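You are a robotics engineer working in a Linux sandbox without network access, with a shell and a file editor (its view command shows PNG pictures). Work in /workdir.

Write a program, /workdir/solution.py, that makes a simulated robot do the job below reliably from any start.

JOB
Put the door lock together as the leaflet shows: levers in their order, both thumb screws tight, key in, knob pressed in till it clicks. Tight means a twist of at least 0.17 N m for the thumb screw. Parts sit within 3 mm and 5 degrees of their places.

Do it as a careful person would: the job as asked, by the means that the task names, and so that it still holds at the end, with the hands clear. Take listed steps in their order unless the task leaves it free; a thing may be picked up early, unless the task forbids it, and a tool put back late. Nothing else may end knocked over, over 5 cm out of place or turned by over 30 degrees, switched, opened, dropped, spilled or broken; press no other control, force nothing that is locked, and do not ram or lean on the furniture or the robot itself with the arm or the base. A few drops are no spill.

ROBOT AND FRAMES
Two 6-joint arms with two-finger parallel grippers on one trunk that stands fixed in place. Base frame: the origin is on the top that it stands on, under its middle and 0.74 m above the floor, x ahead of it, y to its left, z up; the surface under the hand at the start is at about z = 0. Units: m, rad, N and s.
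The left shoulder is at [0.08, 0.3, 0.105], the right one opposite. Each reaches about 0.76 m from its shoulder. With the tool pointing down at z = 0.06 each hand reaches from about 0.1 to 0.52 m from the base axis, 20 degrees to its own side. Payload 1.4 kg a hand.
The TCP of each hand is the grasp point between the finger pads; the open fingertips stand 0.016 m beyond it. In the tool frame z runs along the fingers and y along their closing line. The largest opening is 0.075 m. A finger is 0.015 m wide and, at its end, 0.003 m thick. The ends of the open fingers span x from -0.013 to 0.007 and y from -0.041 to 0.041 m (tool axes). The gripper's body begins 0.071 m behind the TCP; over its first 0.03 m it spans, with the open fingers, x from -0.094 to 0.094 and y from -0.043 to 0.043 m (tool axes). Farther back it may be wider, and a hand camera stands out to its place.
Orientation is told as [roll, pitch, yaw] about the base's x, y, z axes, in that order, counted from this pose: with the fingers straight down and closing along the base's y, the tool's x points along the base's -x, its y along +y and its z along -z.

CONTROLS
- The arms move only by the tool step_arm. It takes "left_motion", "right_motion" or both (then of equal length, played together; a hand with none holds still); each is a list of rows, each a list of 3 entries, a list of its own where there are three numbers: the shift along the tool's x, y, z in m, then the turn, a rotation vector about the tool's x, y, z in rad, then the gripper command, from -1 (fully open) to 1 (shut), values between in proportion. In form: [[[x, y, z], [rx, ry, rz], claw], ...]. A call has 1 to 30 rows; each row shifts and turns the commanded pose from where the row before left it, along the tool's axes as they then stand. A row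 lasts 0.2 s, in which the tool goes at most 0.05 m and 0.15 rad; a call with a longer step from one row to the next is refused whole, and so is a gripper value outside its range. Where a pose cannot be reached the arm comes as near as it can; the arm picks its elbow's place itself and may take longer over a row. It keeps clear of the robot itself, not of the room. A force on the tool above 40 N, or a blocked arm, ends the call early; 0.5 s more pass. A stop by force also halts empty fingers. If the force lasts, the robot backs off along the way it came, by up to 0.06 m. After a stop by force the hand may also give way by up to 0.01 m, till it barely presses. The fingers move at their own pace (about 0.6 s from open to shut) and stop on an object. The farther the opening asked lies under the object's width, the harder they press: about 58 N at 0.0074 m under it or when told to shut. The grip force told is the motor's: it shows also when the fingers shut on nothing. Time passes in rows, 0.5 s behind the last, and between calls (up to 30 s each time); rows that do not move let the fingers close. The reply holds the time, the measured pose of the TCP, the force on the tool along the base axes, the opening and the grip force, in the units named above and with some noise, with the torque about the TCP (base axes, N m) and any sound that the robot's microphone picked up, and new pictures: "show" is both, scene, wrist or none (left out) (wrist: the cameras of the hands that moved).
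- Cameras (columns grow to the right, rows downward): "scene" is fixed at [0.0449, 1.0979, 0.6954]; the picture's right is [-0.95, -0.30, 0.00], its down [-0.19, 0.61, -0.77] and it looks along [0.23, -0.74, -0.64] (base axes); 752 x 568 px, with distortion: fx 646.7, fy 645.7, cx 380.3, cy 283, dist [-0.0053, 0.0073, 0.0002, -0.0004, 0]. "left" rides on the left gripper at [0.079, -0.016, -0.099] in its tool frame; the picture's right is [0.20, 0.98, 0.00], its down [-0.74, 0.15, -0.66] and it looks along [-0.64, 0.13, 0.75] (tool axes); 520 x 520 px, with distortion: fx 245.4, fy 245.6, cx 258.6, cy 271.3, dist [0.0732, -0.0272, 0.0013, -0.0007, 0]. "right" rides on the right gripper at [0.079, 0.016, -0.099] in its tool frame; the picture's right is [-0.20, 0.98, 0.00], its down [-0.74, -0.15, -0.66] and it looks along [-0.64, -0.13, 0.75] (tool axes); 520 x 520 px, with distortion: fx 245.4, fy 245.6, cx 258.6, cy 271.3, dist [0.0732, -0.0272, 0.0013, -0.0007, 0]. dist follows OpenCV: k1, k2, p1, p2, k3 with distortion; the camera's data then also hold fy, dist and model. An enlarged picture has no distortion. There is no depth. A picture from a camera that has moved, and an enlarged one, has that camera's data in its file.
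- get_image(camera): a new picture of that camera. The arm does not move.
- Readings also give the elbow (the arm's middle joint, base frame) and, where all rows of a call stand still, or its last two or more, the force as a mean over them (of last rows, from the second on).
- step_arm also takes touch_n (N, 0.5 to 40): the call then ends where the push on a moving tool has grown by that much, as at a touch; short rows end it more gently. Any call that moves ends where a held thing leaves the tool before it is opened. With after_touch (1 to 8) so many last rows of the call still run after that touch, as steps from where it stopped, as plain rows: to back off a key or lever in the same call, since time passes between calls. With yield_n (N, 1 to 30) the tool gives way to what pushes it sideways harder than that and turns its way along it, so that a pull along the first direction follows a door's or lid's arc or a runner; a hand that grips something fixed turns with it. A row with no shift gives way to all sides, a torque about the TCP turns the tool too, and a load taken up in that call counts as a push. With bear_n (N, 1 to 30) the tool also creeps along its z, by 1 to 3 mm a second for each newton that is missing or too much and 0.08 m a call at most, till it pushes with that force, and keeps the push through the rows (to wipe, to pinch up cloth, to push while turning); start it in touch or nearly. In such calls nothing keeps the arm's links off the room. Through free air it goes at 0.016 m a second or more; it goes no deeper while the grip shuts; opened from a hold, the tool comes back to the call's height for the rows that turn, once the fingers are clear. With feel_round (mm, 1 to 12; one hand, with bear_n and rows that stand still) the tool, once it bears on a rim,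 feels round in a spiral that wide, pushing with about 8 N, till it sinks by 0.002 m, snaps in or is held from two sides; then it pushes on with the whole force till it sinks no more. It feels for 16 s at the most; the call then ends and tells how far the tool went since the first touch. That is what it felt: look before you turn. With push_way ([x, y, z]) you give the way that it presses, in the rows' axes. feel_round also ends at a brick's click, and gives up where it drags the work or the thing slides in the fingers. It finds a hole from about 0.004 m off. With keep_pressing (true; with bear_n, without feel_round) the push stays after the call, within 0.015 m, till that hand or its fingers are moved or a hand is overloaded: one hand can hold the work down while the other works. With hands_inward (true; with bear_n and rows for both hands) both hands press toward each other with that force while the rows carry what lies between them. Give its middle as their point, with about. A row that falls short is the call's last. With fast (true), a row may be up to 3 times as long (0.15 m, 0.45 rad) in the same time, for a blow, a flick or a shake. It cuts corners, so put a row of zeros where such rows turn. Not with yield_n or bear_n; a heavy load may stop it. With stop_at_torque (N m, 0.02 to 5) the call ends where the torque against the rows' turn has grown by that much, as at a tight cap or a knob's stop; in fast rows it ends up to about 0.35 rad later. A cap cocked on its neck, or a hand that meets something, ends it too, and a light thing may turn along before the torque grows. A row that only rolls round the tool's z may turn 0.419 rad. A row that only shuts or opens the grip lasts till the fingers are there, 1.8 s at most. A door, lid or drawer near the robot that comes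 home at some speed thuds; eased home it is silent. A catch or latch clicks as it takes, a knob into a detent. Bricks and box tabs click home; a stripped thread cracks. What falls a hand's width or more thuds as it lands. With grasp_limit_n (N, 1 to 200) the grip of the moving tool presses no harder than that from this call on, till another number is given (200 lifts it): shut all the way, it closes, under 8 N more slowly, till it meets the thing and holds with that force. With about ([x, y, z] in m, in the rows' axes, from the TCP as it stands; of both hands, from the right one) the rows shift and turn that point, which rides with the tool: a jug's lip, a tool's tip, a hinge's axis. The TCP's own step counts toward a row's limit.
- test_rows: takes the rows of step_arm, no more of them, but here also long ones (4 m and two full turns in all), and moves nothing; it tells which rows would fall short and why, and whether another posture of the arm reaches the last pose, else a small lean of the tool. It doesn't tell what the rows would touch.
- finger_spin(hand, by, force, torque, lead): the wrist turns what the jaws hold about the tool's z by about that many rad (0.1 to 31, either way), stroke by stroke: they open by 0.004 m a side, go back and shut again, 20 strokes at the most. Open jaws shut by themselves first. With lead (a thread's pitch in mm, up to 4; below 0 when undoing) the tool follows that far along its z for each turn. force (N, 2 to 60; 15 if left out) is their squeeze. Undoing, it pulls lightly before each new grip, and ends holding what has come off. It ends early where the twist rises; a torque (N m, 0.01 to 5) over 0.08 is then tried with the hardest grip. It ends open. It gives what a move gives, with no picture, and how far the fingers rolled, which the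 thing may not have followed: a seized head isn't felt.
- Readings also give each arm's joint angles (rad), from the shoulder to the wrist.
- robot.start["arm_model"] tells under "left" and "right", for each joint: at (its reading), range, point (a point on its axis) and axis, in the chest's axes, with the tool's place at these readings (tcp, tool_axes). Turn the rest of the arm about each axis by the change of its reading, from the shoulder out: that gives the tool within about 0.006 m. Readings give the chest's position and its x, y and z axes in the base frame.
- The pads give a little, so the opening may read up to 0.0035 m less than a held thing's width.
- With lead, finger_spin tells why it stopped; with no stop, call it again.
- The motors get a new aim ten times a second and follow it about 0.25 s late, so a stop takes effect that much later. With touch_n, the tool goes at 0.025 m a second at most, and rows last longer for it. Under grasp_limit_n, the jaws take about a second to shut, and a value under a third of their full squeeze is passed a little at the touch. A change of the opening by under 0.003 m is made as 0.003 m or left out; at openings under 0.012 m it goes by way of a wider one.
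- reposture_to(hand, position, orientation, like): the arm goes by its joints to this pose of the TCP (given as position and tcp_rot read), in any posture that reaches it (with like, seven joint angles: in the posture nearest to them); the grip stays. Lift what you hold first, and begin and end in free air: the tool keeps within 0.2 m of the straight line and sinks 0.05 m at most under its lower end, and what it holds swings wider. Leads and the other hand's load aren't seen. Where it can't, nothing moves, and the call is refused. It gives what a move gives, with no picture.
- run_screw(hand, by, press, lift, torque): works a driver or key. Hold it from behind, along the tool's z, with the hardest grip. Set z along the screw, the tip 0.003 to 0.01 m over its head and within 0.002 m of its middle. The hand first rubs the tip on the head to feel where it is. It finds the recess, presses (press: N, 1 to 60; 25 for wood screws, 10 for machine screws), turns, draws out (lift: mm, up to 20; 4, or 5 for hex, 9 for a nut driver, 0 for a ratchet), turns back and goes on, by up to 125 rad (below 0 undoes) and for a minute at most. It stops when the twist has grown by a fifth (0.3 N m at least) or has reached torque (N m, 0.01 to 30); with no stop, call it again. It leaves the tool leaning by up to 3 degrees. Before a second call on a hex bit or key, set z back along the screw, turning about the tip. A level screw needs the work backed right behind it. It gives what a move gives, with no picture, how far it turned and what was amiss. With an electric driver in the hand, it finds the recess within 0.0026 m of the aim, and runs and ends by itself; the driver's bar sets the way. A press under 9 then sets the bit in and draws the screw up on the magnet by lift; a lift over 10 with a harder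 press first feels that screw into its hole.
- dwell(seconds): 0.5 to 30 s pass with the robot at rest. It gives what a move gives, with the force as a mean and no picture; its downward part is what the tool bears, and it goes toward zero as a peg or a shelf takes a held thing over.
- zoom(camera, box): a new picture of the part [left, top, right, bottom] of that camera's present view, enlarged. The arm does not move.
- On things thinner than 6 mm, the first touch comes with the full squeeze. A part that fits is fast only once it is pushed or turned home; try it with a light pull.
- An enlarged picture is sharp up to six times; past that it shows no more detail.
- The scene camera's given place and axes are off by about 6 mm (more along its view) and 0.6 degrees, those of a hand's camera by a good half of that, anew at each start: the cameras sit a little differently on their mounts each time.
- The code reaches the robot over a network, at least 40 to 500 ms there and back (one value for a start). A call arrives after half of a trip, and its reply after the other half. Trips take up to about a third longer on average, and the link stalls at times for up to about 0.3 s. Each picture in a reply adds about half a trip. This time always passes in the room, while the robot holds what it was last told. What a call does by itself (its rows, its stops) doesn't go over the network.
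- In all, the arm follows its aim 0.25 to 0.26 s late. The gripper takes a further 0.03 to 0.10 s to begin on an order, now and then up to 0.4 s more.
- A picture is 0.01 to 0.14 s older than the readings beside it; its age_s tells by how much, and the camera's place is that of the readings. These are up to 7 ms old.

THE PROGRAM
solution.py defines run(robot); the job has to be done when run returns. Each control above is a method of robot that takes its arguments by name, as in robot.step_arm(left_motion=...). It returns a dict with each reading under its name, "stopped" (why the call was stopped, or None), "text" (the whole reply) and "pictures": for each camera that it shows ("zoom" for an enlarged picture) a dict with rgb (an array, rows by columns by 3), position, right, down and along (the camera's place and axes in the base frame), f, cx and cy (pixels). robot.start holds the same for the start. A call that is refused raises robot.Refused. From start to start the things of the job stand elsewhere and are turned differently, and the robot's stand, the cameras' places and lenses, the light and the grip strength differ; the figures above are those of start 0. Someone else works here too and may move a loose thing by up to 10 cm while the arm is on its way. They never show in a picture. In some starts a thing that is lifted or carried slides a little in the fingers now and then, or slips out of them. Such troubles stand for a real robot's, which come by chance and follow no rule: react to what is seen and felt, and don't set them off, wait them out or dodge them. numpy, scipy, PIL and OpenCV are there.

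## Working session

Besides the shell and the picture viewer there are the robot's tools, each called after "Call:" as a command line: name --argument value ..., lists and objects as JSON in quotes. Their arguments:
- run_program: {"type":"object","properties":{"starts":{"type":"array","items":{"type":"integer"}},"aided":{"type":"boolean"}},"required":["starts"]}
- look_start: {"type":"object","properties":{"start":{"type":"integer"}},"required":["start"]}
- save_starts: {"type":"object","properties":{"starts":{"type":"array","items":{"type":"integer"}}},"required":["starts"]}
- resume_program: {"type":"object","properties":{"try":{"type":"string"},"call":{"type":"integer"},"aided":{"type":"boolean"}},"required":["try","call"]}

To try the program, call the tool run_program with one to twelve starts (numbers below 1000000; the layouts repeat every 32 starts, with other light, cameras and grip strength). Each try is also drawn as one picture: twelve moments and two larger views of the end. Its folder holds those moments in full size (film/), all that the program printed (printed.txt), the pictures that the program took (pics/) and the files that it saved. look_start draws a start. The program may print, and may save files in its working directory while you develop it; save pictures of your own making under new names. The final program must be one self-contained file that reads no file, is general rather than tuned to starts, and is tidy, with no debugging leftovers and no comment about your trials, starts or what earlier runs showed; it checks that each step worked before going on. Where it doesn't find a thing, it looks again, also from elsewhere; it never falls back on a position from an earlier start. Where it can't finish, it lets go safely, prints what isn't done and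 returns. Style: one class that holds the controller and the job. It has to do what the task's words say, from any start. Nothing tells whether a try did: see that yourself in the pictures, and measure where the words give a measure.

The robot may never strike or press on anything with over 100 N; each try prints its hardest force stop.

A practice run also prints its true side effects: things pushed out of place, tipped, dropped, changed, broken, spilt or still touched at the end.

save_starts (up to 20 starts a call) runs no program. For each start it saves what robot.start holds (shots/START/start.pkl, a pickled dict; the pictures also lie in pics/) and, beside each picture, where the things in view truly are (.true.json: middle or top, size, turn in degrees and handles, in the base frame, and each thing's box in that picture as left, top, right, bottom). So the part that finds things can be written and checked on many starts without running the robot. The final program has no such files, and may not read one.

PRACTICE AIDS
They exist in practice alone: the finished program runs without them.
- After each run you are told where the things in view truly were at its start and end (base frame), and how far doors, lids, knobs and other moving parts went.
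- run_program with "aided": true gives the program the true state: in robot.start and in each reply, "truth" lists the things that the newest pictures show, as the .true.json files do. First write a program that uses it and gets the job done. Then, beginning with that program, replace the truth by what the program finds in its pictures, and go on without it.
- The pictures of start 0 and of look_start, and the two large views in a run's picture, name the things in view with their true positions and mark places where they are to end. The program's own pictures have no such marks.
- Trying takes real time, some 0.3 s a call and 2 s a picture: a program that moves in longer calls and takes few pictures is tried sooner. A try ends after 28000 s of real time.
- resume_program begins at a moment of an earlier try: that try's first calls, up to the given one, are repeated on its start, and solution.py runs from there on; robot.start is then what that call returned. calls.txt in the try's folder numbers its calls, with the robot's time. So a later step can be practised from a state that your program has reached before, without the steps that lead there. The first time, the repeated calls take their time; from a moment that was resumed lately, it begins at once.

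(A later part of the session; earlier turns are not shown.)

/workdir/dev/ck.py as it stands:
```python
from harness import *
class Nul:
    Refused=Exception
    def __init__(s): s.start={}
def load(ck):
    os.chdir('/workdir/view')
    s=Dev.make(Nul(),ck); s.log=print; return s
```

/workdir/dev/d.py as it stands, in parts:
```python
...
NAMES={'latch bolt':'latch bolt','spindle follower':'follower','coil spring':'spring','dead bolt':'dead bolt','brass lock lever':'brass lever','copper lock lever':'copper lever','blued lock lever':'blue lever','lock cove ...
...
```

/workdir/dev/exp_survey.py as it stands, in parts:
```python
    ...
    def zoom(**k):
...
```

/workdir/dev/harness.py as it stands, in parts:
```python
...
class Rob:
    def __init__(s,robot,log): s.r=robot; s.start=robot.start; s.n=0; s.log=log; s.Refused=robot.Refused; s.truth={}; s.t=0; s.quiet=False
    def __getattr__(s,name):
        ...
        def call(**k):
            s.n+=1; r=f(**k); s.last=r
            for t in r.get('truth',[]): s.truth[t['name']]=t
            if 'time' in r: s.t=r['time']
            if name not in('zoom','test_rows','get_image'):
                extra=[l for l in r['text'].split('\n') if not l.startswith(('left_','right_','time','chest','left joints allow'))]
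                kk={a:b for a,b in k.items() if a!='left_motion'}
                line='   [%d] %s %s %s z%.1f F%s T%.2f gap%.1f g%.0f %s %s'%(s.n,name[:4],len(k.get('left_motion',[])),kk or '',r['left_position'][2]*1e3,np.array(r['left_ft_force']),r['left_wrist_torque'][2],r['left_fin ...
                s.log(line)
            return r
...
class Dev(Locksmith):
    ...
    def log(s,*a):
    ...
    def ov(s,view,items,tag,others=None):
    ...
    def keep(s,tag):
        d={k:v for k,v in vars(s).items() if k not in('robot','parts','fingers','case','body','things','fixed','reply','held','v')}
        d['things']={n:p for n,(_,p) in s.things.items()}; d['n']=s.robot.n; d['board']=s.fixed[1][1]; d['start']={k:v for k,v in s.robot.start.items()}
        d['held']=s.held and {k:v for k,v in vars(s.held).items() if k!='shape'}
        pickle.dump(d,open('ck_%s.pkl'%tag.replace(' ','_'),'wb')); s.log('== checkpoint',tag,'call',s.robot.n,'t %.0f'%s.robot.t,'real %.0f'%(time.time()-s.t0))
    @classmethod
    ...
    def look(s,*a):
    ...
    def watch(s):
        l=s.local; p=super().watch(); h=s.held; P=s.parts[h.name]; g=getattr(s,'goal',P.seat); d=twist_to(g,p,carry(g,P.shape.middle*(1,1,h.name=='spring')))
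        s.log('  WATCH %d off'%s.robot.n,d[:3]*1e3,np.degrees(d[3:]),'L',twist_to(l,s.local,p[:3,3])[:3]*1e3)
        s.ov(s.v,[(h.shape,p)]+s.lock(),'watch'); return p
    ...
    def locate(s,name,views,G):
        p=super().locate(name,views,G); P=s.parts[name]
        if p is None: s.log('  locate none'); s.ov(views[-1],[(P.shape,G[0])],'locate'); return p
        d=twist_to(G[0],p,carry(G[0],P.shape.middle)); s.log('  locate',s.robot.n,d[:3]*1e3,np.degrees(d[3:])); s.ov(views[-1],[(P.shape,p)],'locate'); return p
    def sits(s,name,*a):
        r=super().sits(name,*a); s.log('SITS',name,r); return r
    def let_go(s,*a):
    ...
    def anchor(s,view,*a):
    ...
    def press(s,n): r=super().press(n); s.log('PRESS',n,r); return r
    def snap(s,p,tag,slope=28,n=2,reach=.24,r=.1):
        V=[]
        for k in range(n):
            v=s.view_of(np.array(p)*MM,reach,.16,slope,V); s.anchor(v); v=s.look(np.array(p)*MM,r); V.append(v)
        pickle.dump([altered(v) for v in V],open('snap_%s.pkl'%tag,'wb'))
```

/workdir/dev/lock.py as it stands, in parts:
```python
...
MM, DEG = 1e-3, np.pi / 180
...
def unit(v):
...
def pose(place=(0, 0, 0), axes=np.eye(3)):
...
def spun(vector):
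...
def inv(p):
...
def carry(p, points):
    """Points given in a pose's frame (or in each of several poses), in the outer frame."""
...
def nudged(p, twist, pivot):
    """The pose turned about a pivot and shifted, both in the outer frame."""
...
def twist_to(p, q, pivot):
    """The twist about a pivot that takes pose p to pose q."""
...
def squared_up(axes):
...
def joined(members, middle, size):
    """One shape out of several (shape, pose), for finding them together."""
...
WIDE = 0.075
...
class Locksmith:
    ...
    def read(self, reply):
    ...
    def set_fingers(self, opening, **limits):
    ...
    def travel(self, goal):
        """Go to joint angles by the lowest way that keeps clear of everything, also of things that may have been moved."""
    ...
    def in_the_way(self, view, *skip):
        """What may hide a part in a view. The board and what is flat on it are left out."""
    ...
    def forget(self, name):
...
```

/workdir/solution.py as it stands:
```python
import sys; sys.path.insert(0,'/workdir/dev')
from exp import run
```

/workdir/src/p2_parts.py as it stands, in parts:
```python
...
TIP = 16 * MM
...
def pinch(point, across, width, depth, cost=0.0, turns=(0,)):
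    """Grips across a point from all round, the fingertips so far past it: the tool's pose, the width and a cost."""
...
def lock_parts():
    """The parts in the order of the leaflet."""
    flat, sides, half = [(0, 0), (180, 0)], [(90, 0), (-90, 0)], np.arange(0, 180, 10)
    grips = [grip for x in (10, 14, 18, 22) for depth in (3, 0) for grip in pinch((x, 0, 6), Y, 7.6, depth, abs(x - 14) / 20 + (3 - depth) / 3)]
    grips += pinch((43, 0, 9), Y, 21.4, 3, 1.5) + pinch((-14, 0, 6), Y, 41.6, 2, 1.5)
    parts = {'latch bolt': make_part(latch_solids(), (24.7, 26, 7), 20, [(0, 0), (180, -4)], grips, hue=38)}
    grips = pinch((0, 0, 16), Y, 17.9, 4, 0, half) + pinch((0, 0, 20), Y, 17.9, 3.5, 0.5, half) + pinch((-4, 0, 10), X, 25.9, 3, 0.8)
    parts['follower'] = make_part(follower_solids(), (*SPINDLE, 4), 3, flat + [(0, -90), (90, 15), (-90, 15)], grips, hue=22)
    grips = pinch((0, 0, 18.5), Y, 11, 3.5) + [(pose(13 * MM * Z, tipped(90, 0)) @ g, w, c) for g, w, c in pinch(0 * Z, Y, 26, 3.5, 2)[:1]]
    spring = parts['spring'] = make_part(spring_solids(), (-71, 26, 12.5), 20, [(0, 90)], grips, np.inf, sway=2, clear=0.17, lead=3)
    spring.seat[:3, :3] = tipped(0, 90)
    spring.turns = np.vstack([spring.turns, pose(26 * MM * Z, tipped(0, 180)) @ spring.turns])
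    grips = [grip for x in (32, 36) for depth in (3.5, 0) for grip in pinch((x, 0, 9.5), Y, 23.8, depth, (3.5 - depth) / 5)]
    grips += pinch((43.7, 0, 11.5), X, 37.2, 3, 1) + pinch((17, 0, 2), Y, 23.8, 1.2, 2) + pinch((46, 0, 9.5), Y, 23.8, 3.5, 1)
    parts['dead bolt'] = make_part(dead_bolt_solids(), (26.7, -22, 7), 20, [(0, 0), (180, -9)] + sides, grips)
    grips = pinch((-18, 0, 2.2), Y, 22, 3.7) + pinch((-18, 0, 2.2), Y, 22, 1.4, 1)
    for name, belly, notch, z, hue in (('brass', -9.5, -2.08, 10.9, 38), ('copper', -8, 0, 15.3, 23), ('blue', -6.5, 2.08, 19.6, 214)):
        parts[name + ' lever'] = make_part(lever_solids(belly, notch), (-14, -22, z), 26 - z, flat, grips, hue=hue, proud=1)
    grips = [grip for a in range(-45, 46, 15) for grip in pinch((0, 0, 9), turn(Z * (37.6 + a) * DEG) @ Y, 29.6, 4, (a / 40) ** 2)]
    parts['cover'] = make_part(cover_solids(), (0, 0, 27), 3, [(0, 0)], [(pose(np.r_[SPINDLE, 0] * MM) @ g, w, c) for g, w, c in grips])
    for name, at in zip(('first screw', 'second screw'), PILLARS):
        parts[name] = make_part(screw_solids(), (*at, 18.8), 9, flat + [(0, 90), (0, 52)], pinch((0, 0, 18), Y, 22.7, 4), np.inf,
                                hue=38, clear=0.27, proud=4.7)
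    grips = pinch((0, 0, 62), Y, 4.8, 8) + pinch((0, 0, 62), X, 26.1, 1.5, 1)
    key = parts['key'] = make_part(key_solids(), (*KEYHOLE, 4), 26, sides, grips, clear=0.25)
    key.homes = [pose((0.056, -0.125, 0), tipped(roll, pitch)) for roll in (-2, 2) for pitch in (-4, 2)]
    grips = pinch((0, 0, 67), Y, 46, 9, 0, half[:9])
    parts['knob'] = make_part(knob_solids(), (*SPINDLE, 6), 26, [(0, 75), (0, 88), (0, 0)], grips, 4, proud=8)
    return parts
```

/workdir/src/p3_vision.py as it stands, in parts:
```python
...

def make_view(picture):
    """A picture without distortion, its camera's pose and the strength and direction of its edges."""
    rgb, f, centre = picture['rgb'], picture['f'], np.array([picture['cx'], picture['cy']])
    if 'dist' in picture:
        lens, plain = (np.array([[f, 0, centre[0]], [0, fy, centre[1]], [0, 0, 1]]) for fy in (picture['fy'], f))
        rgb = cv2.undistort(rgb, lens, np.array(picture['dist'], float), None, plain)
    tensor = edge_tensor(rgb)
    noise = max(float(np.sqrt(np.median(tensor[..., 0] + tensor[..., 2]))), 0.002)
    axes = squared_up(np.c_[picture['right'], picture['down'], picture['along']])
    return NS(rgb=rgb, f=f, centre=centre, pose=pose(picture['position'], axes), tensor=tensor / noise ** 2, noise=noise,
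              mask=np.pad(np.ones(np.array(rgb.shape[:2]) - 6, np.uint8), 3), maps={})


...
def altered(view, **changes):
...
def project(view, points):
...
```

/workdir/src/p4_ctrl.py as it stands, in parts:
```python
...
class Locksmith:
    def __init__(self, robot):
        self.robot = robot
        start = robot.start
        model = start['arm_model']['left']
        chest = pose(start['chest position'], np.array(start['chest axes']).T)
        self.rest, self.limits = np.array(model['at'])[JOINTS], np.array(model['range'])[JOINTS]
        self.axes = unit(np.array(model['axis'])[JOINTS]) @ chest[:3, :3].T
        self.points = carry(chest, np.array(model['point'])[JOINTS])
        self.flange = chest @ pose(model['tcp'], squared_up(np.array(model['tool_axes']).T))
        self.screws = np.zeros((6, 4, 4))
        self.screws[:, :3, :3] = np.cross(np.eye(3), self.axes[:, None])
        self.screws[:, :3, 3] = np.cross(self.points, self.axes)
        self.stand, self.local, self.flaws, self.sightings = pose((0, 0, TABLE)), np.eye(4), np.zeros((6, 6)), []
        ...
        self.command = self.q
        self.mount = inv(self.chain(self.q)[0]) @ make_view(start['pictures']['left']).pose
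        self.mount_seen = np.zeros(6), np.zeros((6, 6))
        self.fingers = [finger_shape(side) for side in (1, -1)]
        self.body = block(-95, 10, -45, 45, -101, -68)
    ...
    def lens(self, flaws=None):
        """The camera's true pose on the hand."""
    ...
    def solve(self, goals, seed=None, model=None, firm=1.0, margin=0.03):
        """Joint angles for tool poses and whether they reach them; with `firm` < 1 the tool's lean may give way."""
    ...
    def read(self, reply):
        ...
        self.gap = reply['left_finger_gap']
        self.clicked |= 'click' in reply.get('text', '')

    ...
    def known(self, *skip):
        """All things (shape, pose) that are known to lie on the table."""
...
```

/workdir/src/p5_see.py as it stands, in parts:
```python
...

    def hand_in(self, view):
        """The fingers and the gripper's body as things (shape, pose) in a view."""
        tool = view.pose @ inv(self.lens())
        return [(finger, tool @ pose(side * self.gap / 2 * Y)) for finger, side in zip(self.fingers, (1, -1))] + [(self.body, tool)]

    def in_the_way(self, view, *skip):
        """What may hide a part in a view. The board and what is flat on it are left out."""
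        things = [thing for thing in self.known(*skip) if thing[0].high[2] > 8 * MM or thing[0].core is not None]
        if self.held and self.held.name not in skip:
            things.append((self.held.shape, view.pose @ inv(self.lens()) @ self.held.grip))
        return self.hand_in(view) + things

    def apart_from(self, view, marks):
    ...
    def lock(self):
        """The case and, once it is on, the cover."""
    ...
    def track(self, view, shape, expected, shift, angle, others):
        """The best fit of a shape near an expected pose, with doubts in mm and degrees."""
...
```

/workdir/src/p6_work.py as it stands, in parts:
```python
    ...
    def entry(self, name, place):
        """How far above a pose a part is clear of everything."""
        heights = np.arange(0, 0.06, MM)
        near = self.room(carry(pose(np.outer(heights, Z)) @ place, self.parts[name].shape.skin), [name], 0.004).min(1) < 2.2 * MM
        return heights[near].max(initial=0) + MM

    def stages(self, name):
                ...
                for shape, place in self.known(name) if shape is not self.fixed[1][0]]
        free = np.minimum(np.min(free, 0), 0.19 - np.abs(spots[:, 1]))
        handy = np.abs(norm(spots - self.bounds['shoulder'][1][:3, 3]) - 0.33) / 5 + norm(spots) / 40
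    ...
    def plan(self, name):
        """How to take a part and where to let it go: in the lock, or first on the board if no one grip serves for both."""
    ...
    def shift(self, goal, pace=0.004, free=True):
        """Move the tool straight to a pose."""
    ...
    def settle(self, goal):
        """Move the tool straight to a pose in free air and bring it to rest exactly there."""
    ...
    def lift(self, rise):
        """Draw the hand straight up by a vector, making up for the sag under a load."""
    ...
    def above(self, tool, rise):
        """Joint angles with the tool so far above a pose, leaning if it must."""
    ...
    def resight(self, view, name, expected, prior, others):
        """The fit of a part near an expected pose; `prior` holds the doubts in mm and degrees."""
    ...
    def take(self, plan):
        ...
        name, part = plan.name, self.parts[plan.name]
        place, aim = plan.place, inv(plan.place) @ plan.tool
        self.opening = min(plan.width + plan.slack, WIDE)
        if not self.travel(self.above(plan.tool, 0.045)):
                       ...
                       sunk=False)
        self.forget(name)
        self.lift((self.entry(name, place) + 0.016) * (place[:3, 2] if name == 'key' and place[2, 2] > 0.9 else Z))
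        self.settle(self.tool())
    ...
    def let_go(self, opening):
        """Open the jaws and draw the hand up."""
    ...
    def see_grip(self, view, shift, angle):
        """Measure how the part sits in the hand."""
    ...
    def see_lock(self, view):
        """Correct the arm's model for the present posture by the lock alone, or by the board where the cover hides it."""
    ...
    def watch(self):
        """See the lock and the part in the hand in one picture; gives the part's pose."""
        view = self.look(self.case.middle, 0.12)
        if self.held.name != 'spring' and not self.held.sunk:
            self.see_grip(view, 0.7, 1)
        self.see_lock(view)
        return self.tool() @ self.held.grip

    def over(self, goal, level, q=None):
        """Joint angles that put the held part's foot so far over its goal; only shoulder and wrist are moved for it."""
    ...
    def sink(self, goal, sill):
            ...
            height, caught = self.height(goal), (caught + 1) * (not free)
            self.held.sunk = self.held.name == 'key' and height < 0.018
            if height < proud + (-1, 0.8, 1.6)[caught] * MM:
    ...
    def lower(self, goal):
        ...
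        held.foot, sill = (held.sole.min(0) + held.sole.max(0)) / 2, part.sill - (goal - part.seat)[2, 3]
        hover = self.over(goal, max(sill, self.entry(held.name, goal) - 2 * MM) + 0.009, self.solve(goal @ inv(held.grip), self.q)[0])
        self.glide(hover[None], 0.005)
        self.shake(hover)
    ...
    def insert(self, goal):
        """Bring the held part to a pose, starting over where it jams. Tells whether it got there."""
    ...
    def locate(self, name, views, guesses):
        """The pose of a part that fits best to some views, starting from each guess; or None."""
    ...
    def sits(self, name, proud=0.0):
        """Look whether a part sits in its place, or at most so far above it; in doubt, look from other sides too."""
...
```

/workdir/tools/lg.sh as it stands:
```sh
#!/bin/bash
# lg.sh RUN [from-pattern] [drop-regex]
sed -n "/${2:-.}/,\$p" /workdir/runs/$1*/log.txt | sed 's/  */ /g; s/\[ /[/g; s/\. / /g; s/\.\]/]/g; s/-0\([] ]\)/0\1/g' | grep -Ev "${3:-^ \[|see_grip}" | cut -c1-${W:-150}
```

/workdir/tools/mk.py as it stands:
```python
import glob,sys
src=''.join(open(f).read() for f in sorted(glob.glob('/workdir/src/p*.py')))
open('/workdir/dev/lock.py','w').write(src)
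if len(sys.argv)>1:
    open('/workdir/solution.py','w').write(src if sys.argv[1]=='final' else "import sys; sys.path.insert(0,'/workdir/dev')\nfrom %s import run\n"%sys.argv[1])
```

```bash
cd /workdir; python - <<'E'
p='/workdir/src/p6_work.py'; s=open(p).read()
old=s[s.index("        place, aim = plan.place, inv(plan.place) @ plan.tool\n"):s.index("        self.forget(name)\n        self.lift((self.entry")]
new='''        place, tool, pad = plan.place, plan.tool, (TIP - 0.005) * Z
        self.opening = min(plan.width + plan.slack, WIDE)
        if not self.travel(self.above(tool, 0.045)):
            return False
        self.anchor(self.look(place[:3, 3], 0.2))
        for rise in (0.014, 0.006):
            view = self.look(carry(place, part.shape.middle), part.shape.size / 2 + 0.025)
            fit = self.resight(view, name, place, ((3, 3, 0.1 if name == 'spring' else 1.5), (2, 2, 3)), self.in_the_way(view, name))
            if fit.score < part.clear:
                return False
            tool = nudged(tool, twist_to(place, fit.pose, carry(tool, pad)) * (1, 1, 1, 0, 0, 1), carry(tool, pad))
            place = fit.pose
            self.things[name] = part.shape, place
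            self.settle(pose(rise * Z) @ tool)
        self.shift(tool, 0.003, False)
        lying = inv(self.tool()) @ place
        self.set_fingers(0)
        if abs(self.gap + MM - plan.width) > 3.5 * MM:
            self.let_go(plan.width + plan.slack)
            return False
        ball = plan.width > 0.045  # the jaws square up anything else
        miss = twist_to(inv(plan.grip), lying, pad) * (1, 0, 1, ball, 1, ball)
        self.held = NS(name=name, shape=part.shape, grip=nudged(inv(plan.grip), miss, pad), width=plan.width, sag=-self.bias, sunk=False)
'''
s=s.replace(old,new); open(p,'w').write(s)
p='/workdir/src/p2_parts.py'; s=open(p).read()
s=s.replace("""    grips = pinch((0, 0, 67), Y, 46, 9, 0, half[:9])
""","""    grips = [grip for grip in pinch((0, 0, 67), Y, 46, 9, 0, half[:9]) if unit(grip[0][:3, :3] @ (79, -16, -106))[2] < 0.87]  # tip in sight
    grips += pinch((0, 0, 26), Y, 9, 3, 4, half[:9:2])
""")
open(p,'w').write(s)
p='/workdir/dev/harness.py'; s=open(p).read()
s=s.replace("r=super().sits(name,*a); s.log('SITS',name,r); return r","r=super().sits(name,*a); s.log('SITS',name,r,s.true(name)); return r\n    def true(s,name):\n        return [(t['centre'],t.get('yaw'),t.get('tilt')) for t in s.robot.last.get('truth',[]) if NAMES.get(t['name'],'').split()[-1:]==name.split()[-1:] and ('lever' not in name or NAMES[t['name']]==name)]")
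open(p,'w').write(s)
E
echo '{"ck":"/workdir/runs/028_start7/ck_key.pkl","parts":["s.tries=2","knob","s.press(\"knob\"); s.sits(\"knob\")"]}' > dev/cfg.json; python tools/mk.py exp; python -c "
import sys; sys.path.insert(0,'dev')
from ck import *
s=load('/workdir/runs/028_start7/ck_key.pkl')
P=s.parts['knob']; print(len(P.grips)); s.plan('knob')
sh,p=s.things['knob']; c=carry(p,.067*Z)
for a in range(0,360,45):
    s.things['knob']=sh,pose((.07,-.08,0))@nudged(p,np.r_[0,0,0,0,0,a*DEG],c); s.plan('knob')
"
```

```text
787
PLAN knob STAGE tip [ 2.7  0.  27.4] w 9.0+6 pick lean 43 goal lean 29 goal [-308.9  -58.4   21.7   88.9   51.3  -92. ] 2s
PLAN knob final tip [-1.4 -7.9 62.9] w 46.0+14 pick lean 11 goal lean 63 goal [-20.  26.   6.   0.   0. 180.] 0s
PLAN knob final tip [-1.1 -6.3 60.6] w 46.0+14 pick lean 29 goal lean 45 goal [-20.  26.   6.   0.   0. 180.] 0s
PLAN knob final tip [ 0.9  5.2 59.7] w 46.0+14 pick lean 38 goal lean 36 goal [-20.  26.   6.   0.   0.   0.] 0s
PLAN knob STAGE tip [ 8.6  0.  64.2] w 46.0+14 pick lean 7 goal lean 3 goal [-365.4 -115.4    6.5  -19.6   73.2   25.6] 2s
PLAN knob STAGE tip [ 8.6  0.  64.2] w 46.0+14 pick lean 7 goal lean 3 goal [-365.4 -115.4    6.5  -19.6   73.2   25.6] 2s
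PLAN knob final tip [ 0.9  5.2 59.7] w 46.0+14 pick lean 38 goal lean 36 goal [-20.  26.   6.   0.   0.   0.] 0s
PLAN knob final tip [-1.3 -7.2 61.7] w 46.0+14 pick lean 20 goal lean 54 goal [-20.  26.   6.   0.   0. 180.] 0s
PLAN knob final tip [-7.3 -0.  61.7] w 46.0+14 pick lean 21 goal lean 54 goal [-20.  26.   6.  -0.  -0. -90.] 0s
```

```bash
cd /workdir; python - <<'E'
p='/workdir/src/p6_work.py'; s=open(p).read()
s=s.replace("free = np.minimum(np.min(free, 0), 0.19 - np.abs(spots[:, 1]))","free = np.minimum(np.min(free, 0), ((0.4, 0.19) - np.abs(spots[:, :2])).min(1))")
open(p,'w').write(s)
E
echo '{"ck":"/workdir/runs/028_start7/ck_key.pkl","parts":["s.tries=3","knob","s.press(\"knob\"); s.sits(\"knob\")"]}' > dev/cfg.json; python tools/mk.py exp
```

```text
(no output)
```

Call:
resume_program --try "028_start7" --call 532 --aided true

```text
start 7: the program ran to its end; ended at 1266 s after 319 calls; force stops 0; side effects: none; picture: runs/030_start7/film.png
truly, at the start (base frame, m): latch bolt middle [0.435, 0.495, 0.022], turned -90.0 degrees; spindle follower middle [0.378, 0.406, 0.026], turned -109.0 degrees; coil spring middle [0.505, 0.267, 0.006], turned -81.0 degrees; dead bolt middle [0.173, 0.532, 0.022], turned -75.0 degrees; brass lock lever middle [0.31, 0.064, 0.023], turned -90.0 degrees; copper lock lever middle [0.2, 0.064, 0.023], turned -90.0 degrees; blued lock lever middle [0.255, 0.064, 0.023], turned -90.0 degrees; lock cover middle [0.425, 0.035, 0.03], turned -90.0 degrees; door key middle [0.205, 0.198, 0.05], turned -90.0 degrees; thumb screw middle [0.284, 0.557, 0.025], turned 174.0 degrees; thumb screw middle [0.219, 0.421, 0.025], turned 55.0 degrees; door knob middle [0.317, 0.607, 0.027], turned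 -112.0 degrees; lock case middle [0.33, 0.25, 0.026], turned -90.0 degrees; lock parts board middle [0.33, 0.25, 0.026], turned -90.0 degrees; door lock leaflet middle [0.61, 0.516, 0.133], turned -91.0 degrees; striped cloth middle [0.626, -0.116, 0.026], its own corners [[0.558, -0.107, 0.001], [0.621, -0.235, 0.001], [0.604, -0.209, 0.057], [0.653, 0.046, 0.001]], 18% lying open
truly, at the end (base frame, m): latch bolt middle [0.357, 0.227, 0.029], turned -91.0 degrees; spindle follower middle [0.358, 0.274, 0.03], turned -104.0 degrees; coil spring middle [0.505, 0.267, 0.006], turned -81.0 degrees; dead bolt middle [0.308, 0.223, 0.029], turned -90.0 degrees; copper lock lever middle [0.2, 0.064, 0.023], turned -90.0 degrees; blued lock lever middle [0.255, 0.064, 0.023], turned -90.0 degrees; lock cover middle [0.331, 0.25, 0.045], turned -90.0 degrees; door key middle [0.253, 0.231, 0.017], turned -172.0 degrees; thumb screw middle [0.328, 0.308, 0.048], turned 127.0 degrees; thumb screw middle [0.332, 0.198, 0.048], turned 111.0 degrees; door knob middle [0.357, 0.27, 0.059], turned 165.0 degrees; lock case middle [0.33, 0.25, 0.026], turned -90.0 degrees; lock parts board middle [0.33, 0.25, 0.026], turned -90.0 degrees; striped cloth middle [0.626, -0.116, 0.026], its own corners [[0.558, -0.107, 0.001], [0.621, -0.235, 0.001], [0.604, -0.209, 0.057], [0.653, 0.046, 0.001]], 18% lying open; door lock leaflet middle [0.61, 0.516, 0.133], turned -91.0 degrees
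['latch bolt', 'follower', 'dead bolt', 'brass lever', 'cover', 'first screw', 'second screw', 'key', 'knob'] 851 1158.8272578716278
```

```bash
cd /workdir; W=140 tools/lg.sh 030 . '^ \[|shake|anchor|see_grip' | grep -v WATCH | head -70; grep -c WATCH runs/030*/log.txt; grep -iE "click|sound|hear" runs/030*/log.txt | cut -c1-250
```

```text
PLAN knob STAGE tip [2.7 0 27.4] w 9.0+6 pick lean 43 goal lean 42 goal [-320.4 -115.4 6.5 -39 67.6 50.9] 2s
 take 535 knob score 0.51 n 319 [0.9 -1.3 -2.9] [6.2 -3.2 -1 ]
 take 540 knob score 0.50 n 293 [2.1 2.2 1 ] [-6 4 -1.4]
TAKE -> True gap 7.0
== checkpoint held knob call 555 t 892 real 72
PLAN knob final tip [6.4 0 60.6] w 46.0+14 pick lean 30 goal lean 45 goal [-20 26 6 0 0 90] 0s
 take 560 knob score 0.49 n 391 [-3.4 -3.6 -2.7] [-0.9 4.5 7.8]
 take 564 knob score 0.48 n 383 [-0.3 -0.4 -0.4] [1.1 1.3 0.6]
TAKE -> True gap 44.7
 dip 23 -> 21 lag 32
 dip 19 -> 16 lag 36
 dip 11 -> 12 lag 13
 dip -13 -> -16 lag -11
 dip 24 -> 22 lag 34
 dip 15 -> 7 HELD lag 35
 dip 5 -> 3 lag 35
 dip 13 -> 10 lag 28
 dip 12 -> 1 HELD lag 36
 dip 13 -> 2 HELD lag 37
 dip -33 -> -42 lag -5
 dip 23 -> 2 HELD lag 36
 dip 24 -> 12 HELD lag 40
 dip -23 -> -23 lag -14
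 dip -11 -> -16 lag -9
 dip 38 -> 35 lag 22
 dip 23 -> 17 HELD lag 35
 dip 15 -> 5 HELD lag 37
 dip -34 -> -44 lag -4
 dip 2 -> 0 lag 2
 dip 22 -> 11 HELD lag 38
 dip 23 -> 6 HELD lag 40
 dip -21 -> -29 lag -5
 dip 35 -> 31 HELD lag 35
 dip 17 -> 2 HELD lag 38
 dip -30 -> -40 lag -4
 dip 34 -> 35 lag 20
 dip 25 -> 29 lag 22
 dip 12 -> 10 lag 22
 dip 13 -> 14 lag 20
 dip 12 -> 9 lag 23
 dip 11 -> 12 lag 25
 dip 5 -> 2 lag 18
 dip -12 -> -12 lag -14
 dip 29 -> 29 lag 23
 dip 48 -> 58 lag 20
 dip 7 -> 8 lag 20
 dip 8 -> 8 lag 20
 dip 9 -> 9 lag 20
 dip 10 -> 11 lag 19
 dip 14 -> 11 lag 24
 dip 17 -> 31 lag 0
 dip 19 -> 25 lag 8
 dip 24 -> 21 lag 17
INSERT -> True
== checkpoint held knob call 825 t 1223 real 1092
 locate 829 [0.2 -0.7 2.3] [-1 0.1 0 ]
SITS knob True [([0.357, 0.27, 0.06], 164.0, 0)]
== checkpoint knob call 829 t 1227 real 1098
PRESS knob False
 locate 849 [0.3 -2.5 3.7] [-1.6 -0.7 0 ]
 locate 851 [-1.5 -0.8 0.5] [-0.7 2 -1.2]
SITS knob True [([0.357, 0.27, 0.059], 165.0, 0)]
85
   [842] step 4  z114.9 F[ 1.7  0.  18.7] T-0.02 gap11.9 g0  heard: snap
```

```bash
cd /workdir; W=140 tools/lg.sh 030 'take 564' '^ \[|shake|anchor' | awk 'NR<=64' | cut -c1-90; W=140 tools/lg.sh 030 'checkpoint knob call' 'xx' | cut -c1-110 | head -24
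```

```text
 take 564 knob score 0.48 n 383 [-0.3 -0.4 -0.4] [1.1 1.3 0.6]
TAKE -> True gap 44.7
 see_grip 575 knob score 0.45 n 383 [0.1 0.5 -0.2] [-1.9 -0.2 -2.2]
 see_grip 578 knob score 0.41 n 383 [0.2 -0.1 0.1] [0.4 0.2 0.6]
 WATCH 578 off [0.7 1.3 36.4] [7.1 -0.1 -0.6] L [0.8 -0.3 -0.1]
 dip 23 -> 21 lag 32
 see_grip 582 knob score 0.42 n 388 [-0.1 0.1 0.1] [0.1 0.2 0.1]
 WATCH 582 off [-0.6 4.7 37.3] [6.9 -0.2 0.3] L [0.5 0 1 ]
 dip 19 -> 16 lag 36
 see_grip 586 knob score 0.44 n 383 [-0.2 0 0.1] [-0.1 -0.5 0.4]
 WATCH 586 off [-0.6 7.9 37.5] [7.4 0 0.2] L [0.4 0.7 1.6]
 dip 11 -> 12 lag 13
 see_grip 589 knob score 0.44 n 365 [0.1 0 -0.1] [0.1 0.2 0.2]
 WATCH 589 off [-0.3 1.4 28.3] [5.1 0.2 -0.4] L [-0.2 0 -2.3]
 see_grip 591 knob score 0.44 n 330 [0 0 0] [0 0 0]
 WATCH 591 off [-0.5 1.1 27.5] [4.9 0 -0.1] L [0.2 0.1 -0.2]
 dip -13 -> -16 lag -11
 see_grip 594 knob score 0.43 n 383 [-0.2 0 0.3] [-0.1 -0.5 -0.1]
 WATCH 594 off [-0.6 1.9 31.8] [6.2 -0.2 0.4] L [-0.6 -0.3 0.1]
 see_grip 596 knob score 0.43 n 361 [-0.2 0 0 ] [0 -0.8 0.2]
 WATCH 596 off [-1.5 1.6 31.3] [6.9 0.1 0.3] L [0.4 -0.1 0.1]
 see_grip 598 knob score 0.43 n 372 [-0.2 0 0.2] [-0.1 -0.9 -0.2]
 WATCH 598 off [-1.4 2.6 31.2] [7.7 -0.1 0.4] L [-0.2 0.2 0 ]
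 see_grip 600 knob score 0.43 n 374 [-0.1 0 0.1] [-0.1 -0.4 0 ]
 WATCH 600 off [-1.4 3.1 31.2] [8.1 0 0.4] L [0.7 0.2 -0.1]
 see_grip 602 knob score 0.42 n 376 [-0.1 0 0.1] [0 -0.3 0.1]
 WATCH 602 off [-1.5 3.5 31 ] [8.4 0.1 0.1] L [-0.2 0.2 0 ]
 dip 24 -> 22 lag 34
 see_grip 606 knob score 0.45 n 331 [0.2 0 -0.1] [0 0.6 -0.1]
 WATCH 606 off [-1.4 4.6 27.6] [6.9 0.1 0.1] L [-1 1 0.7]
 dip 15 -> 7 HELD lag 35
 see_grip 610 knob score 0.46 n 333 [0.1 0 -0.1] [0 0.3 -0.1]
 WATCH 610 off [-1.3 4.6 27.5] [6.5 -0.1 0.4] L [-0.2 -0.4 0.4]
 dip 5 -> 3 lag 35
 see_grip 616 knob score 0.47 n 321 [0 0 0.1] [-0.1 0.4 0 ]
 WATCH 616 off [-0.7 6 26.1] [6.1 0 0.4] L [0.5 -0.3 0 ]
 dip 13 -> 10 lag 28
 see_grip 620 knob score 0.46 n 322 [0 0 -0.2] [0 0.2 -0.2]
 WATCH 620 off [-0.7 6.3 26.2] [5.7 -0.1 0.5] L [-0.9 -0.1 0.1]
 dip 12 -> 1 HELD lag 36
 see_grip 624 knob score 0.47 n 319 [0.1 0 -0.1] [0 0.1 0.1]
 WATCH 624 off [-0.7 5.6 26.2] [5.7 0.1 0.3] L [-0.2 -0.3 0.1]
 dip 13 -> 2 HELD lag 37
 see_grip 628 knob score 0.46 n 323 [0 0 -0.1] [0.1 0.1 0 ]
 WATCH 628 off [-0.7 5.6 26.2] [5.6 0 0.3] L [0 0 0.1]
 dip -33 -> -42 lag -5
 see_grip 630 knob score 0.44 n 351 [0.1 0 0 ] [0.1 0.3 0.1]
 WATCH 630 off [-1.2 2.3 29 ] [5.9 0 0 ] L [-0.1 1 -1.4]
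 see_grip 632 knob score 0.44 n 343 [0 0 0] [0 0.4 0 ]
 WATCH 632 off [-1.2 1.9 28.9] [5.5 -0.1 0.3] L [-0.1 -0.3 0.2]
 see_grip 634 knob score 0.44 n 342 [0 0 -0.1] [0.1 0.2 0.1]
 WATCH 634 off [-1.2 1.6 28.8] [5.3 -0.1 0.2] L [0.7 0 0 ]
 see_grip 636 knob score 0.44 n 336 [0 0 0] [0 0.2 0 ]
 WATCH 636 off [-1.2 1.6 28.7] [5.1 -0.2 0.3] L [-0.6 0.4 0.3]
 see_grip 638 knob score 0.44 n 338 [0 0 -0.1] [-0.1 0.1 -0.1]
 WATCH 638 off [-1.2 1.5 28.6] [5 -0.1 0.3] L [0.1 0.1 0 ]
 see_grip 640 knob score 0.44 n 342 [0.1 0 0 ] [0 0 0]
 WATCH 640 off [-1.1 1.3 28.6] [4.9 0 0.2] L [0.3 -0.1 -0.2]
 see_grip 642 knob score 0.44 n 338 [0 0 0] [0 0.1 -0.1]
 WATCH 642 off [-1 1.2 28.5] [4.9 -0.2 0.4] L [0.4 0.1 0 ]
 see_grip 644 knob score 0.43 n 340 [0 0 -0.1] [0 0 -0.1]
 WATCH 644 off [-1 1.3 28.4] [4.8 -0.2 0.3] L [-0.7 0.1 -0.2]
 see_grip 646 knob score 0.44 n 332 [0 0 0] [0 0 0]
 WATCH 646 off [-1 1.3 28.3] [4.8 -0.2 0 ] L [-0.4 0.1 0.4]
== checkpoint knob call 829 t 1227 real 1098
 [830] step 12 z152.8 F[-6.1 1.6 -3.2] T-0.07 gap11.9 g0 
 anchor 831 True [0 -0.3 0.5]
 [832] step 6 z136.2 F[-0.7 1.9 1.8] T-0.06 gap11.9 g0 
 [833] step 9 z130.3 F[-0.9 -0.8 -1.2] T-0.03 gap11.9 g0 
 shake [2 11 -4 -6 -1 4] miss [1 12 1 9 6 -2]
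 [834] step 9 z131.7 F[-0.3 -0.1 -2.3] T0.02 gap11.9 g0 
 shake [-1 -12 -1 -9 -6 2] miss [1 6 1 1 2 -2]
 [836] step 4 z124.5 F[6.5 -0.5 1.8] T-0.01 gap11.9 g0 
 [837] step 9 z124.4 F[-0.4 0.3 -1.6] T-0.03 gap11.9 g0 
 shake [0 -5 3 -1 -1 2] miss [0 3 0 -1 1 -1]
 [838] step 5 z119.4 F[4.4 -0.3 1 ] T-0.04 gap11.9 g0 
 [839] step 4 z117.1 F[2.2 -0.4 7.9] T0.02 gap11.9 g0 
 [840] step 4 z116.7 F[3.6 -0.4 12.9] T0.00 gap11.9 g0 
 [841] step 4 z116.1 F[1.3 1 14.5] T-0.02 gap11.9 g0 
 [842] step 4 z114.9 F[1.7 0 18.7] T-0.02 gap11.9 g0 heard: snap
 [843] step 4 z114.4 F[2.5 0.3 21.5] T0.03 gap11.9 g0 
 [844] step 4 z113.7 F[1.1 0 24.4] T-0.02 gap11.9 g0 
 [845] step 4 z112.5 F[-1.2 -0.3 27.2] T-0.02 gap11.9 g0 
 [846] step 4 z109.3 F[0.2 0.8 28.8] T-0.02 gap11.9 g0 
 [847] step 8 z116.9 F[0.4 -0.3 0.1] T-0.02 gap11.9 g0 
 [848] step 7 z142.6 F[-3.6 0.6 -3.4] T0.01 gap11.9 g0 
PRESS knob False
 locate 849 [0.3 -2.5 3.7] [-1.6 -0.7 0 ]
```

```bash
cd /workdir; ls runs/030*/ov | sed -n '5,12p' | tr '\n' ' '; f=$(ls runs/030*/ov/*watch*); python tools/mont.py view/m.jpg 3 520 $(echo "$f" | sed -n '1p;6p;14p;40p;70p;85p')
```

```text
0564_take.jpg 0575_see_grip.jpg 0578_watch.jpg 0582_watch.jpg 0586_watch.jpg 0589_watch.jpg 0591_watch.jpg 0594_watch.jpg 
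```

View /workdir/view/m.jpg

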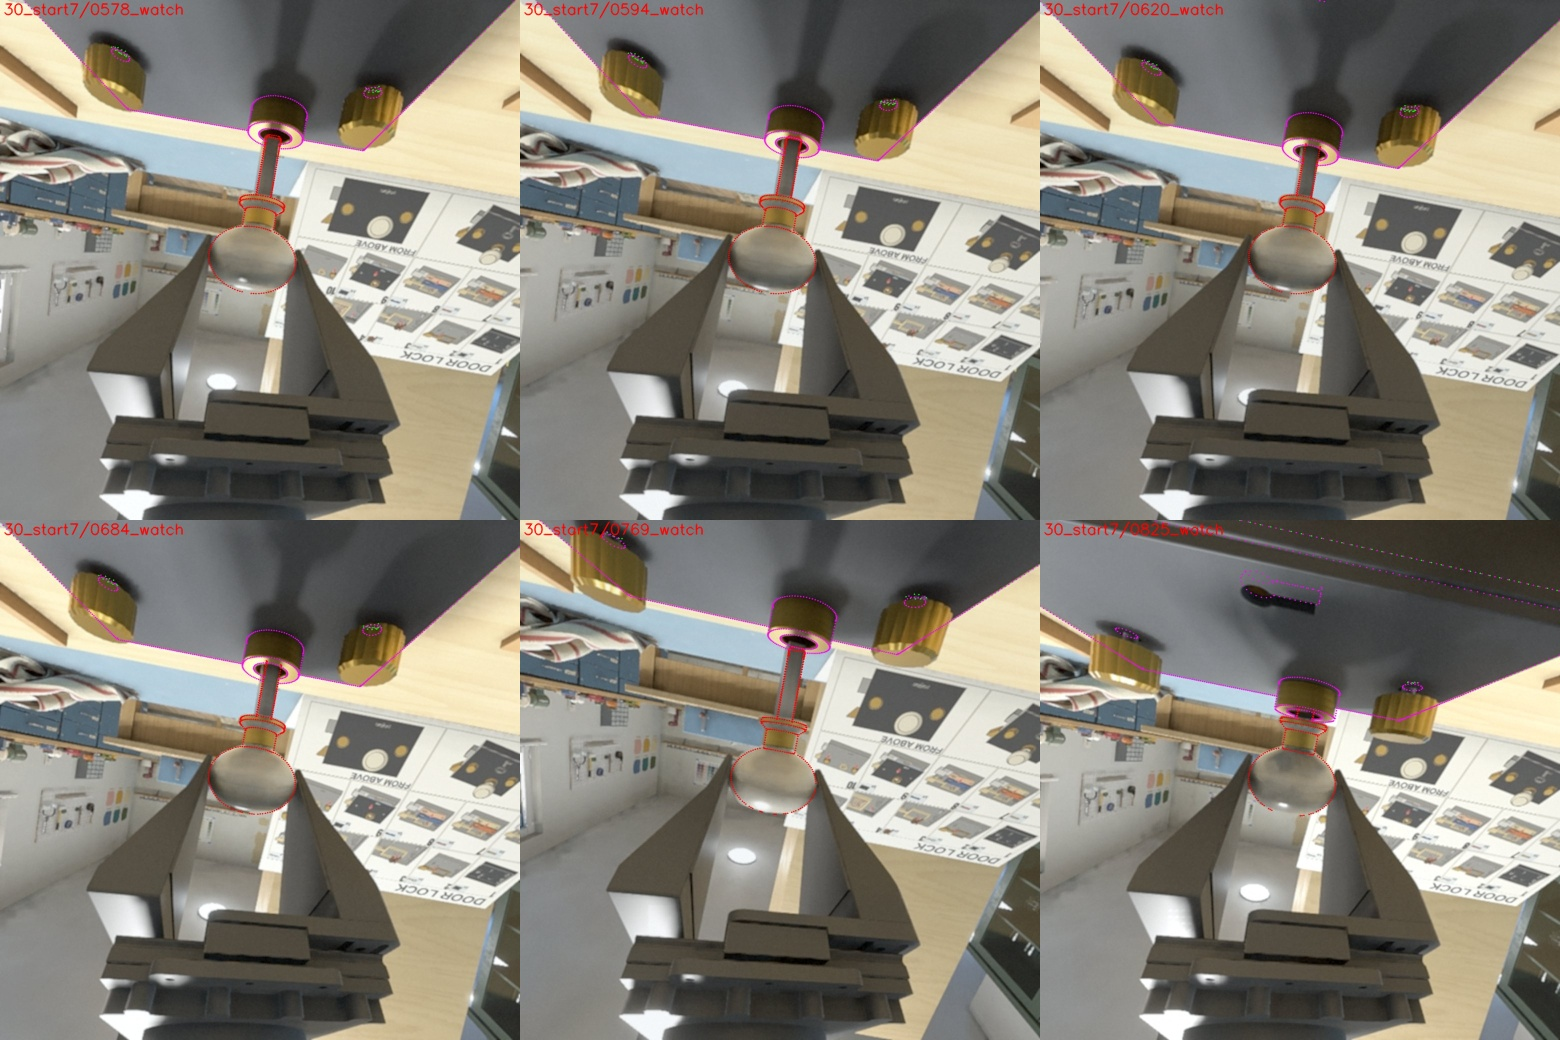

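```bash
cd /workdir
python - <<'E'
p='/workdir/src/p5_see.py'; s=open(p).read()
s=s.replace('''    def hand_in(self, view):
        """The fingers and the gripper's body as things (shape, pose) in a view."""
        tool = view.pose @ inv(self.lens())
''','''    def overlook(self, point):
        """An enlarged picture of the scene camera round a point on the lock, its pose corrected by the lock; or None."""
        whole, first = make_view(self.robot.start['pictures']['scene']), self.scene is None
        whole.pose = self.stand @ whole.pose if first else self.scene
        half = np.array(whole.rgb.shape[1::-1]) / (8 if first else 12)
        box = np.round(np.tile(project(whole, point)[0], 2) + np.r_[-half, half]).astype(int).tolist()
        view = make_view(self.robot.zoom(camera='scene', box=box)['pictures']['zoom'])
        view.pose, view.tool = whole.pose @ inv(pose_of(self.robot.start['pictures']['scene'])) @ view.pose, self.tool()
        marks = joined(self.fixed + self.lock()[1:] if first else self.lock(), self.case.middle, 0.2)
        fit = self.track(view, marks, np.eye(4), *((12, 2) if first else (1, 0.2)), self.apart_from(view, marks))
        if fit.score < 0.35:
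            return None
        self.scene, view.pose = inv(fit.pose) @ whole.pose, inv(fit.pose) @ view.pose
        return self.overlook(point) if first else view

    def hand_in(self, view):
        """The fingers and the gripper's body as things (shape, pose) in a view."""
        tool = view.pose @ inv(self.lens()) if view.tool is None else view.tool
''')
s=s.replace('''            things.append((self.held.shape, view.pose @ inv(self.lens()) @ self.held.grip))
        return self.hand_in(view) + things''','''            things.append((self.held.shape, hand[-1][1] @ self.held.grip))
        return hand + things''')
s=s.replace('''        things = [thing for thing in self.known(*skip) if thing[0].high[2] > 8 * MM or thing[0].core is not None]
''','''        hand, things = self.hand_in(view), [thing for thing in self.known(*skip) if thing[0].high[2] > 8 * MM or thing[0].core is not None]
''')
open(p,'w').write(s)
p='/workdir/src/p3_vision.py'; s=open(p).read()
s=s.replace('''def make_view(picture):''','''def pose_of(picture):
    return pose(picture['position'], squared_up(np.c_[picture['right'], picture['down'], picture['along']]))


def make_view(picture):''')
s=s.replace('''    axes = squared_up(np.c_[picture['right'], picture['down'], picture['along']])
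    return NS(rgb=rgb, f=f, centre=centre, pose=pose(picture['position'], axes), tensor''','''    return NS(rgb=rgb, f=f, centre=centre, pose=pose_of(picture), tool=None, tensor''')
open(p,'w').write(s)
p='/workdir/src/p4_ctrl.py'; s=open(p).read()
s=s.replace("self.clicked |= 'click' in reply.get('text', '')","self.clicked |= any(sound in reply.get('text', '').partition('heard')[2] for sound in ('click', 'snap'))")
s=s.replace("        self.mount_seen = np.zeros(6), np.zeros((6, 6))\n","        self.mount_seen, self.scene = (np.zeros(6), np.zeros((6, 6))), None\n")
s=s.replace("make_view(start['pictures']['left']).pose","pose_of(start['pictures']['left'])")
open(p,'w').write(s)
p='/workdir/src/p6_work.py'; s=open(p).read()
s=s.replace("""[name], 0.004).min(1) < 2.2 * MM
        return heights[near].max(initial=0) + MM""","""[name], 0.005).min(1) < 4.2 * MM
        return heights[near].max(initial=2 * MM) - MM""")
s=s.replace('''        view = self.look(self.case.middle, 0.12)
        if self.held.name != 'spring' and not self.held.sunk:
            self.see_grip(view, 0.7, 1)
        self.see_lock(view)
        return self.tool() @ self.held.grip
''','''        held, view = self.held, self.look(self.case.middle, 0.12)
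        if held.name not in ('spring', 'knob') and not held.sunk:
            self.see_grip(view, 0.7, 1)
        self.see_lock(view)
        if held.name == 'knob' and not held.sunk:  # one camera cannot tell the long spindle's lean and turn
            place = self.tool() @ held.grip
            views = [view, self.overlook(carry(place, 0.01 * Z))]
            place = self.locate('knob', [view for view in views if view], place @ spun(np.outer((0, -10, 10, -20, 20), Z) * DEG))
            held.grip = held.grip if place is None else inv(self.tool()) @ place
        return self.tool() @ held.grip
''')
s=s.replace("self.held.sunk = self.held.name == 'key' and height < 0.018","self.held.sunk = self.held.name in ('key', 'knob') and height < 0.018")
s=s.replace("""        hover = self.over(goal, max(sill, self.entry(held.name, goal) - 2 * MM) + 0.009, self.solve(goal @ inv(held.grip), self.q)[0])
""","""        square = pose(0.016 * Z * (held.name == 'knob')) @ goal  # the shoulder's arc leans the part, except here
        hover = self.over(goal, max(sill, self.entry(held.name, goal) - 2 * MM) + 0.009, self.solve(square @ inv(held.grip), self.q)[0])
""")
open(p,'w').write(s)
p='/workdir/src/p2_parts.py'; s=open(p).read()
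s=s.replace("grips, 4, proud=8)","grips, 4, proud=4)")
open(p,'w').write(s)
p='/workdir/dev/harness.py'; s=open(p).read()
s=s.replace("s.n+=1; r=f(**k); s.last=r","s.n+=1; t0=time.time(); r=f(**k); s.last=r; s.spent[name]=s.spent.get(name,0)+time.time()-t0")
s=s.replace("s.t=0; s.quiet=False","s.t=0; s.spent={}")
s=s.replace("'real %.0f'%(time.time()-s.t0))","'real %.0f'%(time.time()-s.t0),{k[:4]:round(v) for k,v in s.robot.spent.items()})")
s=s.replace("np.degrees(d[3:]),'L',twist_to(l,s.local,p[:3,3])[:3]*1e3)","np.degrees(d[3:]),'L',twist_to(l,s.local,p[:3,3])[:3]*1e3,s.true(h.name) if h.name=='knob' else '')")
s=s.replace("s.log('  locate',s.robot.n,d[:3]*1e3,np.degrees(d[3:])); s.ov(views[-1],[(P.shape,p)],'locate'); return p","s.log('  locate',s.robot.n,len(views),d[:3]*1e3,np.degrees(d[3:])); s.ov(views[-1],[(P.shape,p)]+s.lock(),'locate'); return p")
s=s.replace("    def snap(","""    def overlook(s,p):
        v=super().overlook(p); s.log('  overlook',s.robot.n,v is not None)
        if v and s.held: pickle.dump((altered(s.v),altered(v),s.tool()@s.held.grip),open('two_%04d.pkl'%s.robot.n,'wb')) if len([f for f in os.listdir('.') if f[:4]=='two_'])<4 else 0
        return v
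    def snap(""")
open(p,'w').write(s)
E
python tools/mk.py exp; python -c "
import sys; sys.path.insert(0,'dev')
from ck import *
s=load('/workdir/runs/028_start7/ck_key.pkl')
for n,p in s.parts.items(): print(n,round(s.entry(n,p.seat)*1e3),end='; ')
v=make_view(s.robot.start['pictures']['scene']); v.pose=s.stand@v.pose; print(project(v,s.case.middle), s.robot.start['pictures']['scene'].keys())
"
```

```text
latch bolt 40; follower 40; spring 25; dead bolt 41; brass lever 40; copper lever 35; blue lever 31; cover 54; first screw 13; second screw 13; key 28; knob 34; (array([389.9, 291.4]), array(1.5)) dict_keys(['position', 'right', 'down', 'along', 'f', 'cx', 'cy', 'fy', 'dist', 'model', 'age_s', 'rgb'])
```

Call:
resume_program --try "028_start7" --call 532 --aided true

```text
start 7: the program ran to its end; ended at 1014 s after 104 calls; force stops 0; side effects: none; picture: runs/031_start7/film.png
truly, at the start (base frame, m): latch bolt middle [0.435, 0.495, 0.022], turned -90.0 degrees; spindle follower middle [0.378, 0.406, 0.026], turned -109.0 degrees; coil spring middle [0.505, 0.267, 0.006], turned -81.0 degrees; dead bolt middle [0.173, 0.532, 0.022], turned -75.0 degrees; brass lock lever middle [0.31, 0.064, 0.023], turned -90.0 degrees; copper lock lever middle [0.2, 0.064, 0.023], turned -90.0 degrees; blued lock lever middle [0.255, 0.064, 0.023], turned -90.0 degrees; lock cover middle [0.425, 0.035, 0.03], turned -90.0 degrees; door key middle [0.205, 0.198, 0.05], turned -90.0 degrees; thumb screw middle [0.284, 0.557, 0.025], turned 174.0 degrees; thumb screw middle [0.219, 0.421, 0.025], turned 55.0 degrees; door knob middle [0.317, 0.607, 0.027], turned -112.0 degrees; lock case middle [0.33, 0.25, 0.026], turned -90.0 degrees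; lock parts board middle [0.33, 0.25, 0.026], turned -90.0 degrees; door lock leaflet middle [0.61, 0.516, 0.133], turned -91.0 degrees; striped cloth middle [0.626, -0.116, 0.026], its own corners [[0.558, -0.107, 0.001], [0.621, -0.235, 0.001], [0.604, -0.209, 0.057], [0.653, 0.046, 0.001]], 18% lying open
truly, at the end (base frame, m): latch bolt middle [0.356, 0.226, 0.029], turned -90.0 degrees; spindle follower middle [0.357, 0.275, 0.03], turned -93.0 degrees; coil spring middle [0.505, 0.267, 0.006], turned -81.0 degrees; dead bolt middle [0.308, 0.223, 0.029], turned -89.0 degrees; copper lock lever middle [0.2, 0.064, 0.023], turned -90.0 degrees; blued lock lever middle [0.255, 0.064, 0.023], turned -90.0 degrees; lock cover middle [0.331, 0.251, 0.045], turned -90.0 degrees; door key middle [0.253, 0.231, 0.017], turned -172.0 degrees; thumb screw middle [0.328, 0.308, 0.048], turned 127.0 degrees; thumb screw middle [0.332, 0.198, 0.048], turned 112.0 degrees; door knob middle [0.357, 0.271, 0.059], turned 177.0 degrees; lock case middle [0.33, 0.25, 0.026], turned -90.0 degrees; lock parts board middle [0.33, 0.25, 0.026], turned -90.0 degrees; striped cloth middle [0.626, -0.116, 0.026], its own corners [[0.558, -0.107, 0.001], [0.621, -0.235, 0.001], [0.604, -0.209, 0.057], [0.653, 0.046, 0.001]], 18% lying open; door lock leaflet middle [0.61, 0.516, 0.133], turned -91.0 degrees
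['latch bolt', 'follower', 'dead bolt', 'brass lever', 'cover', 'first screw', 'second screw', 'key', 'knob'] 636 289.7197616100311
```

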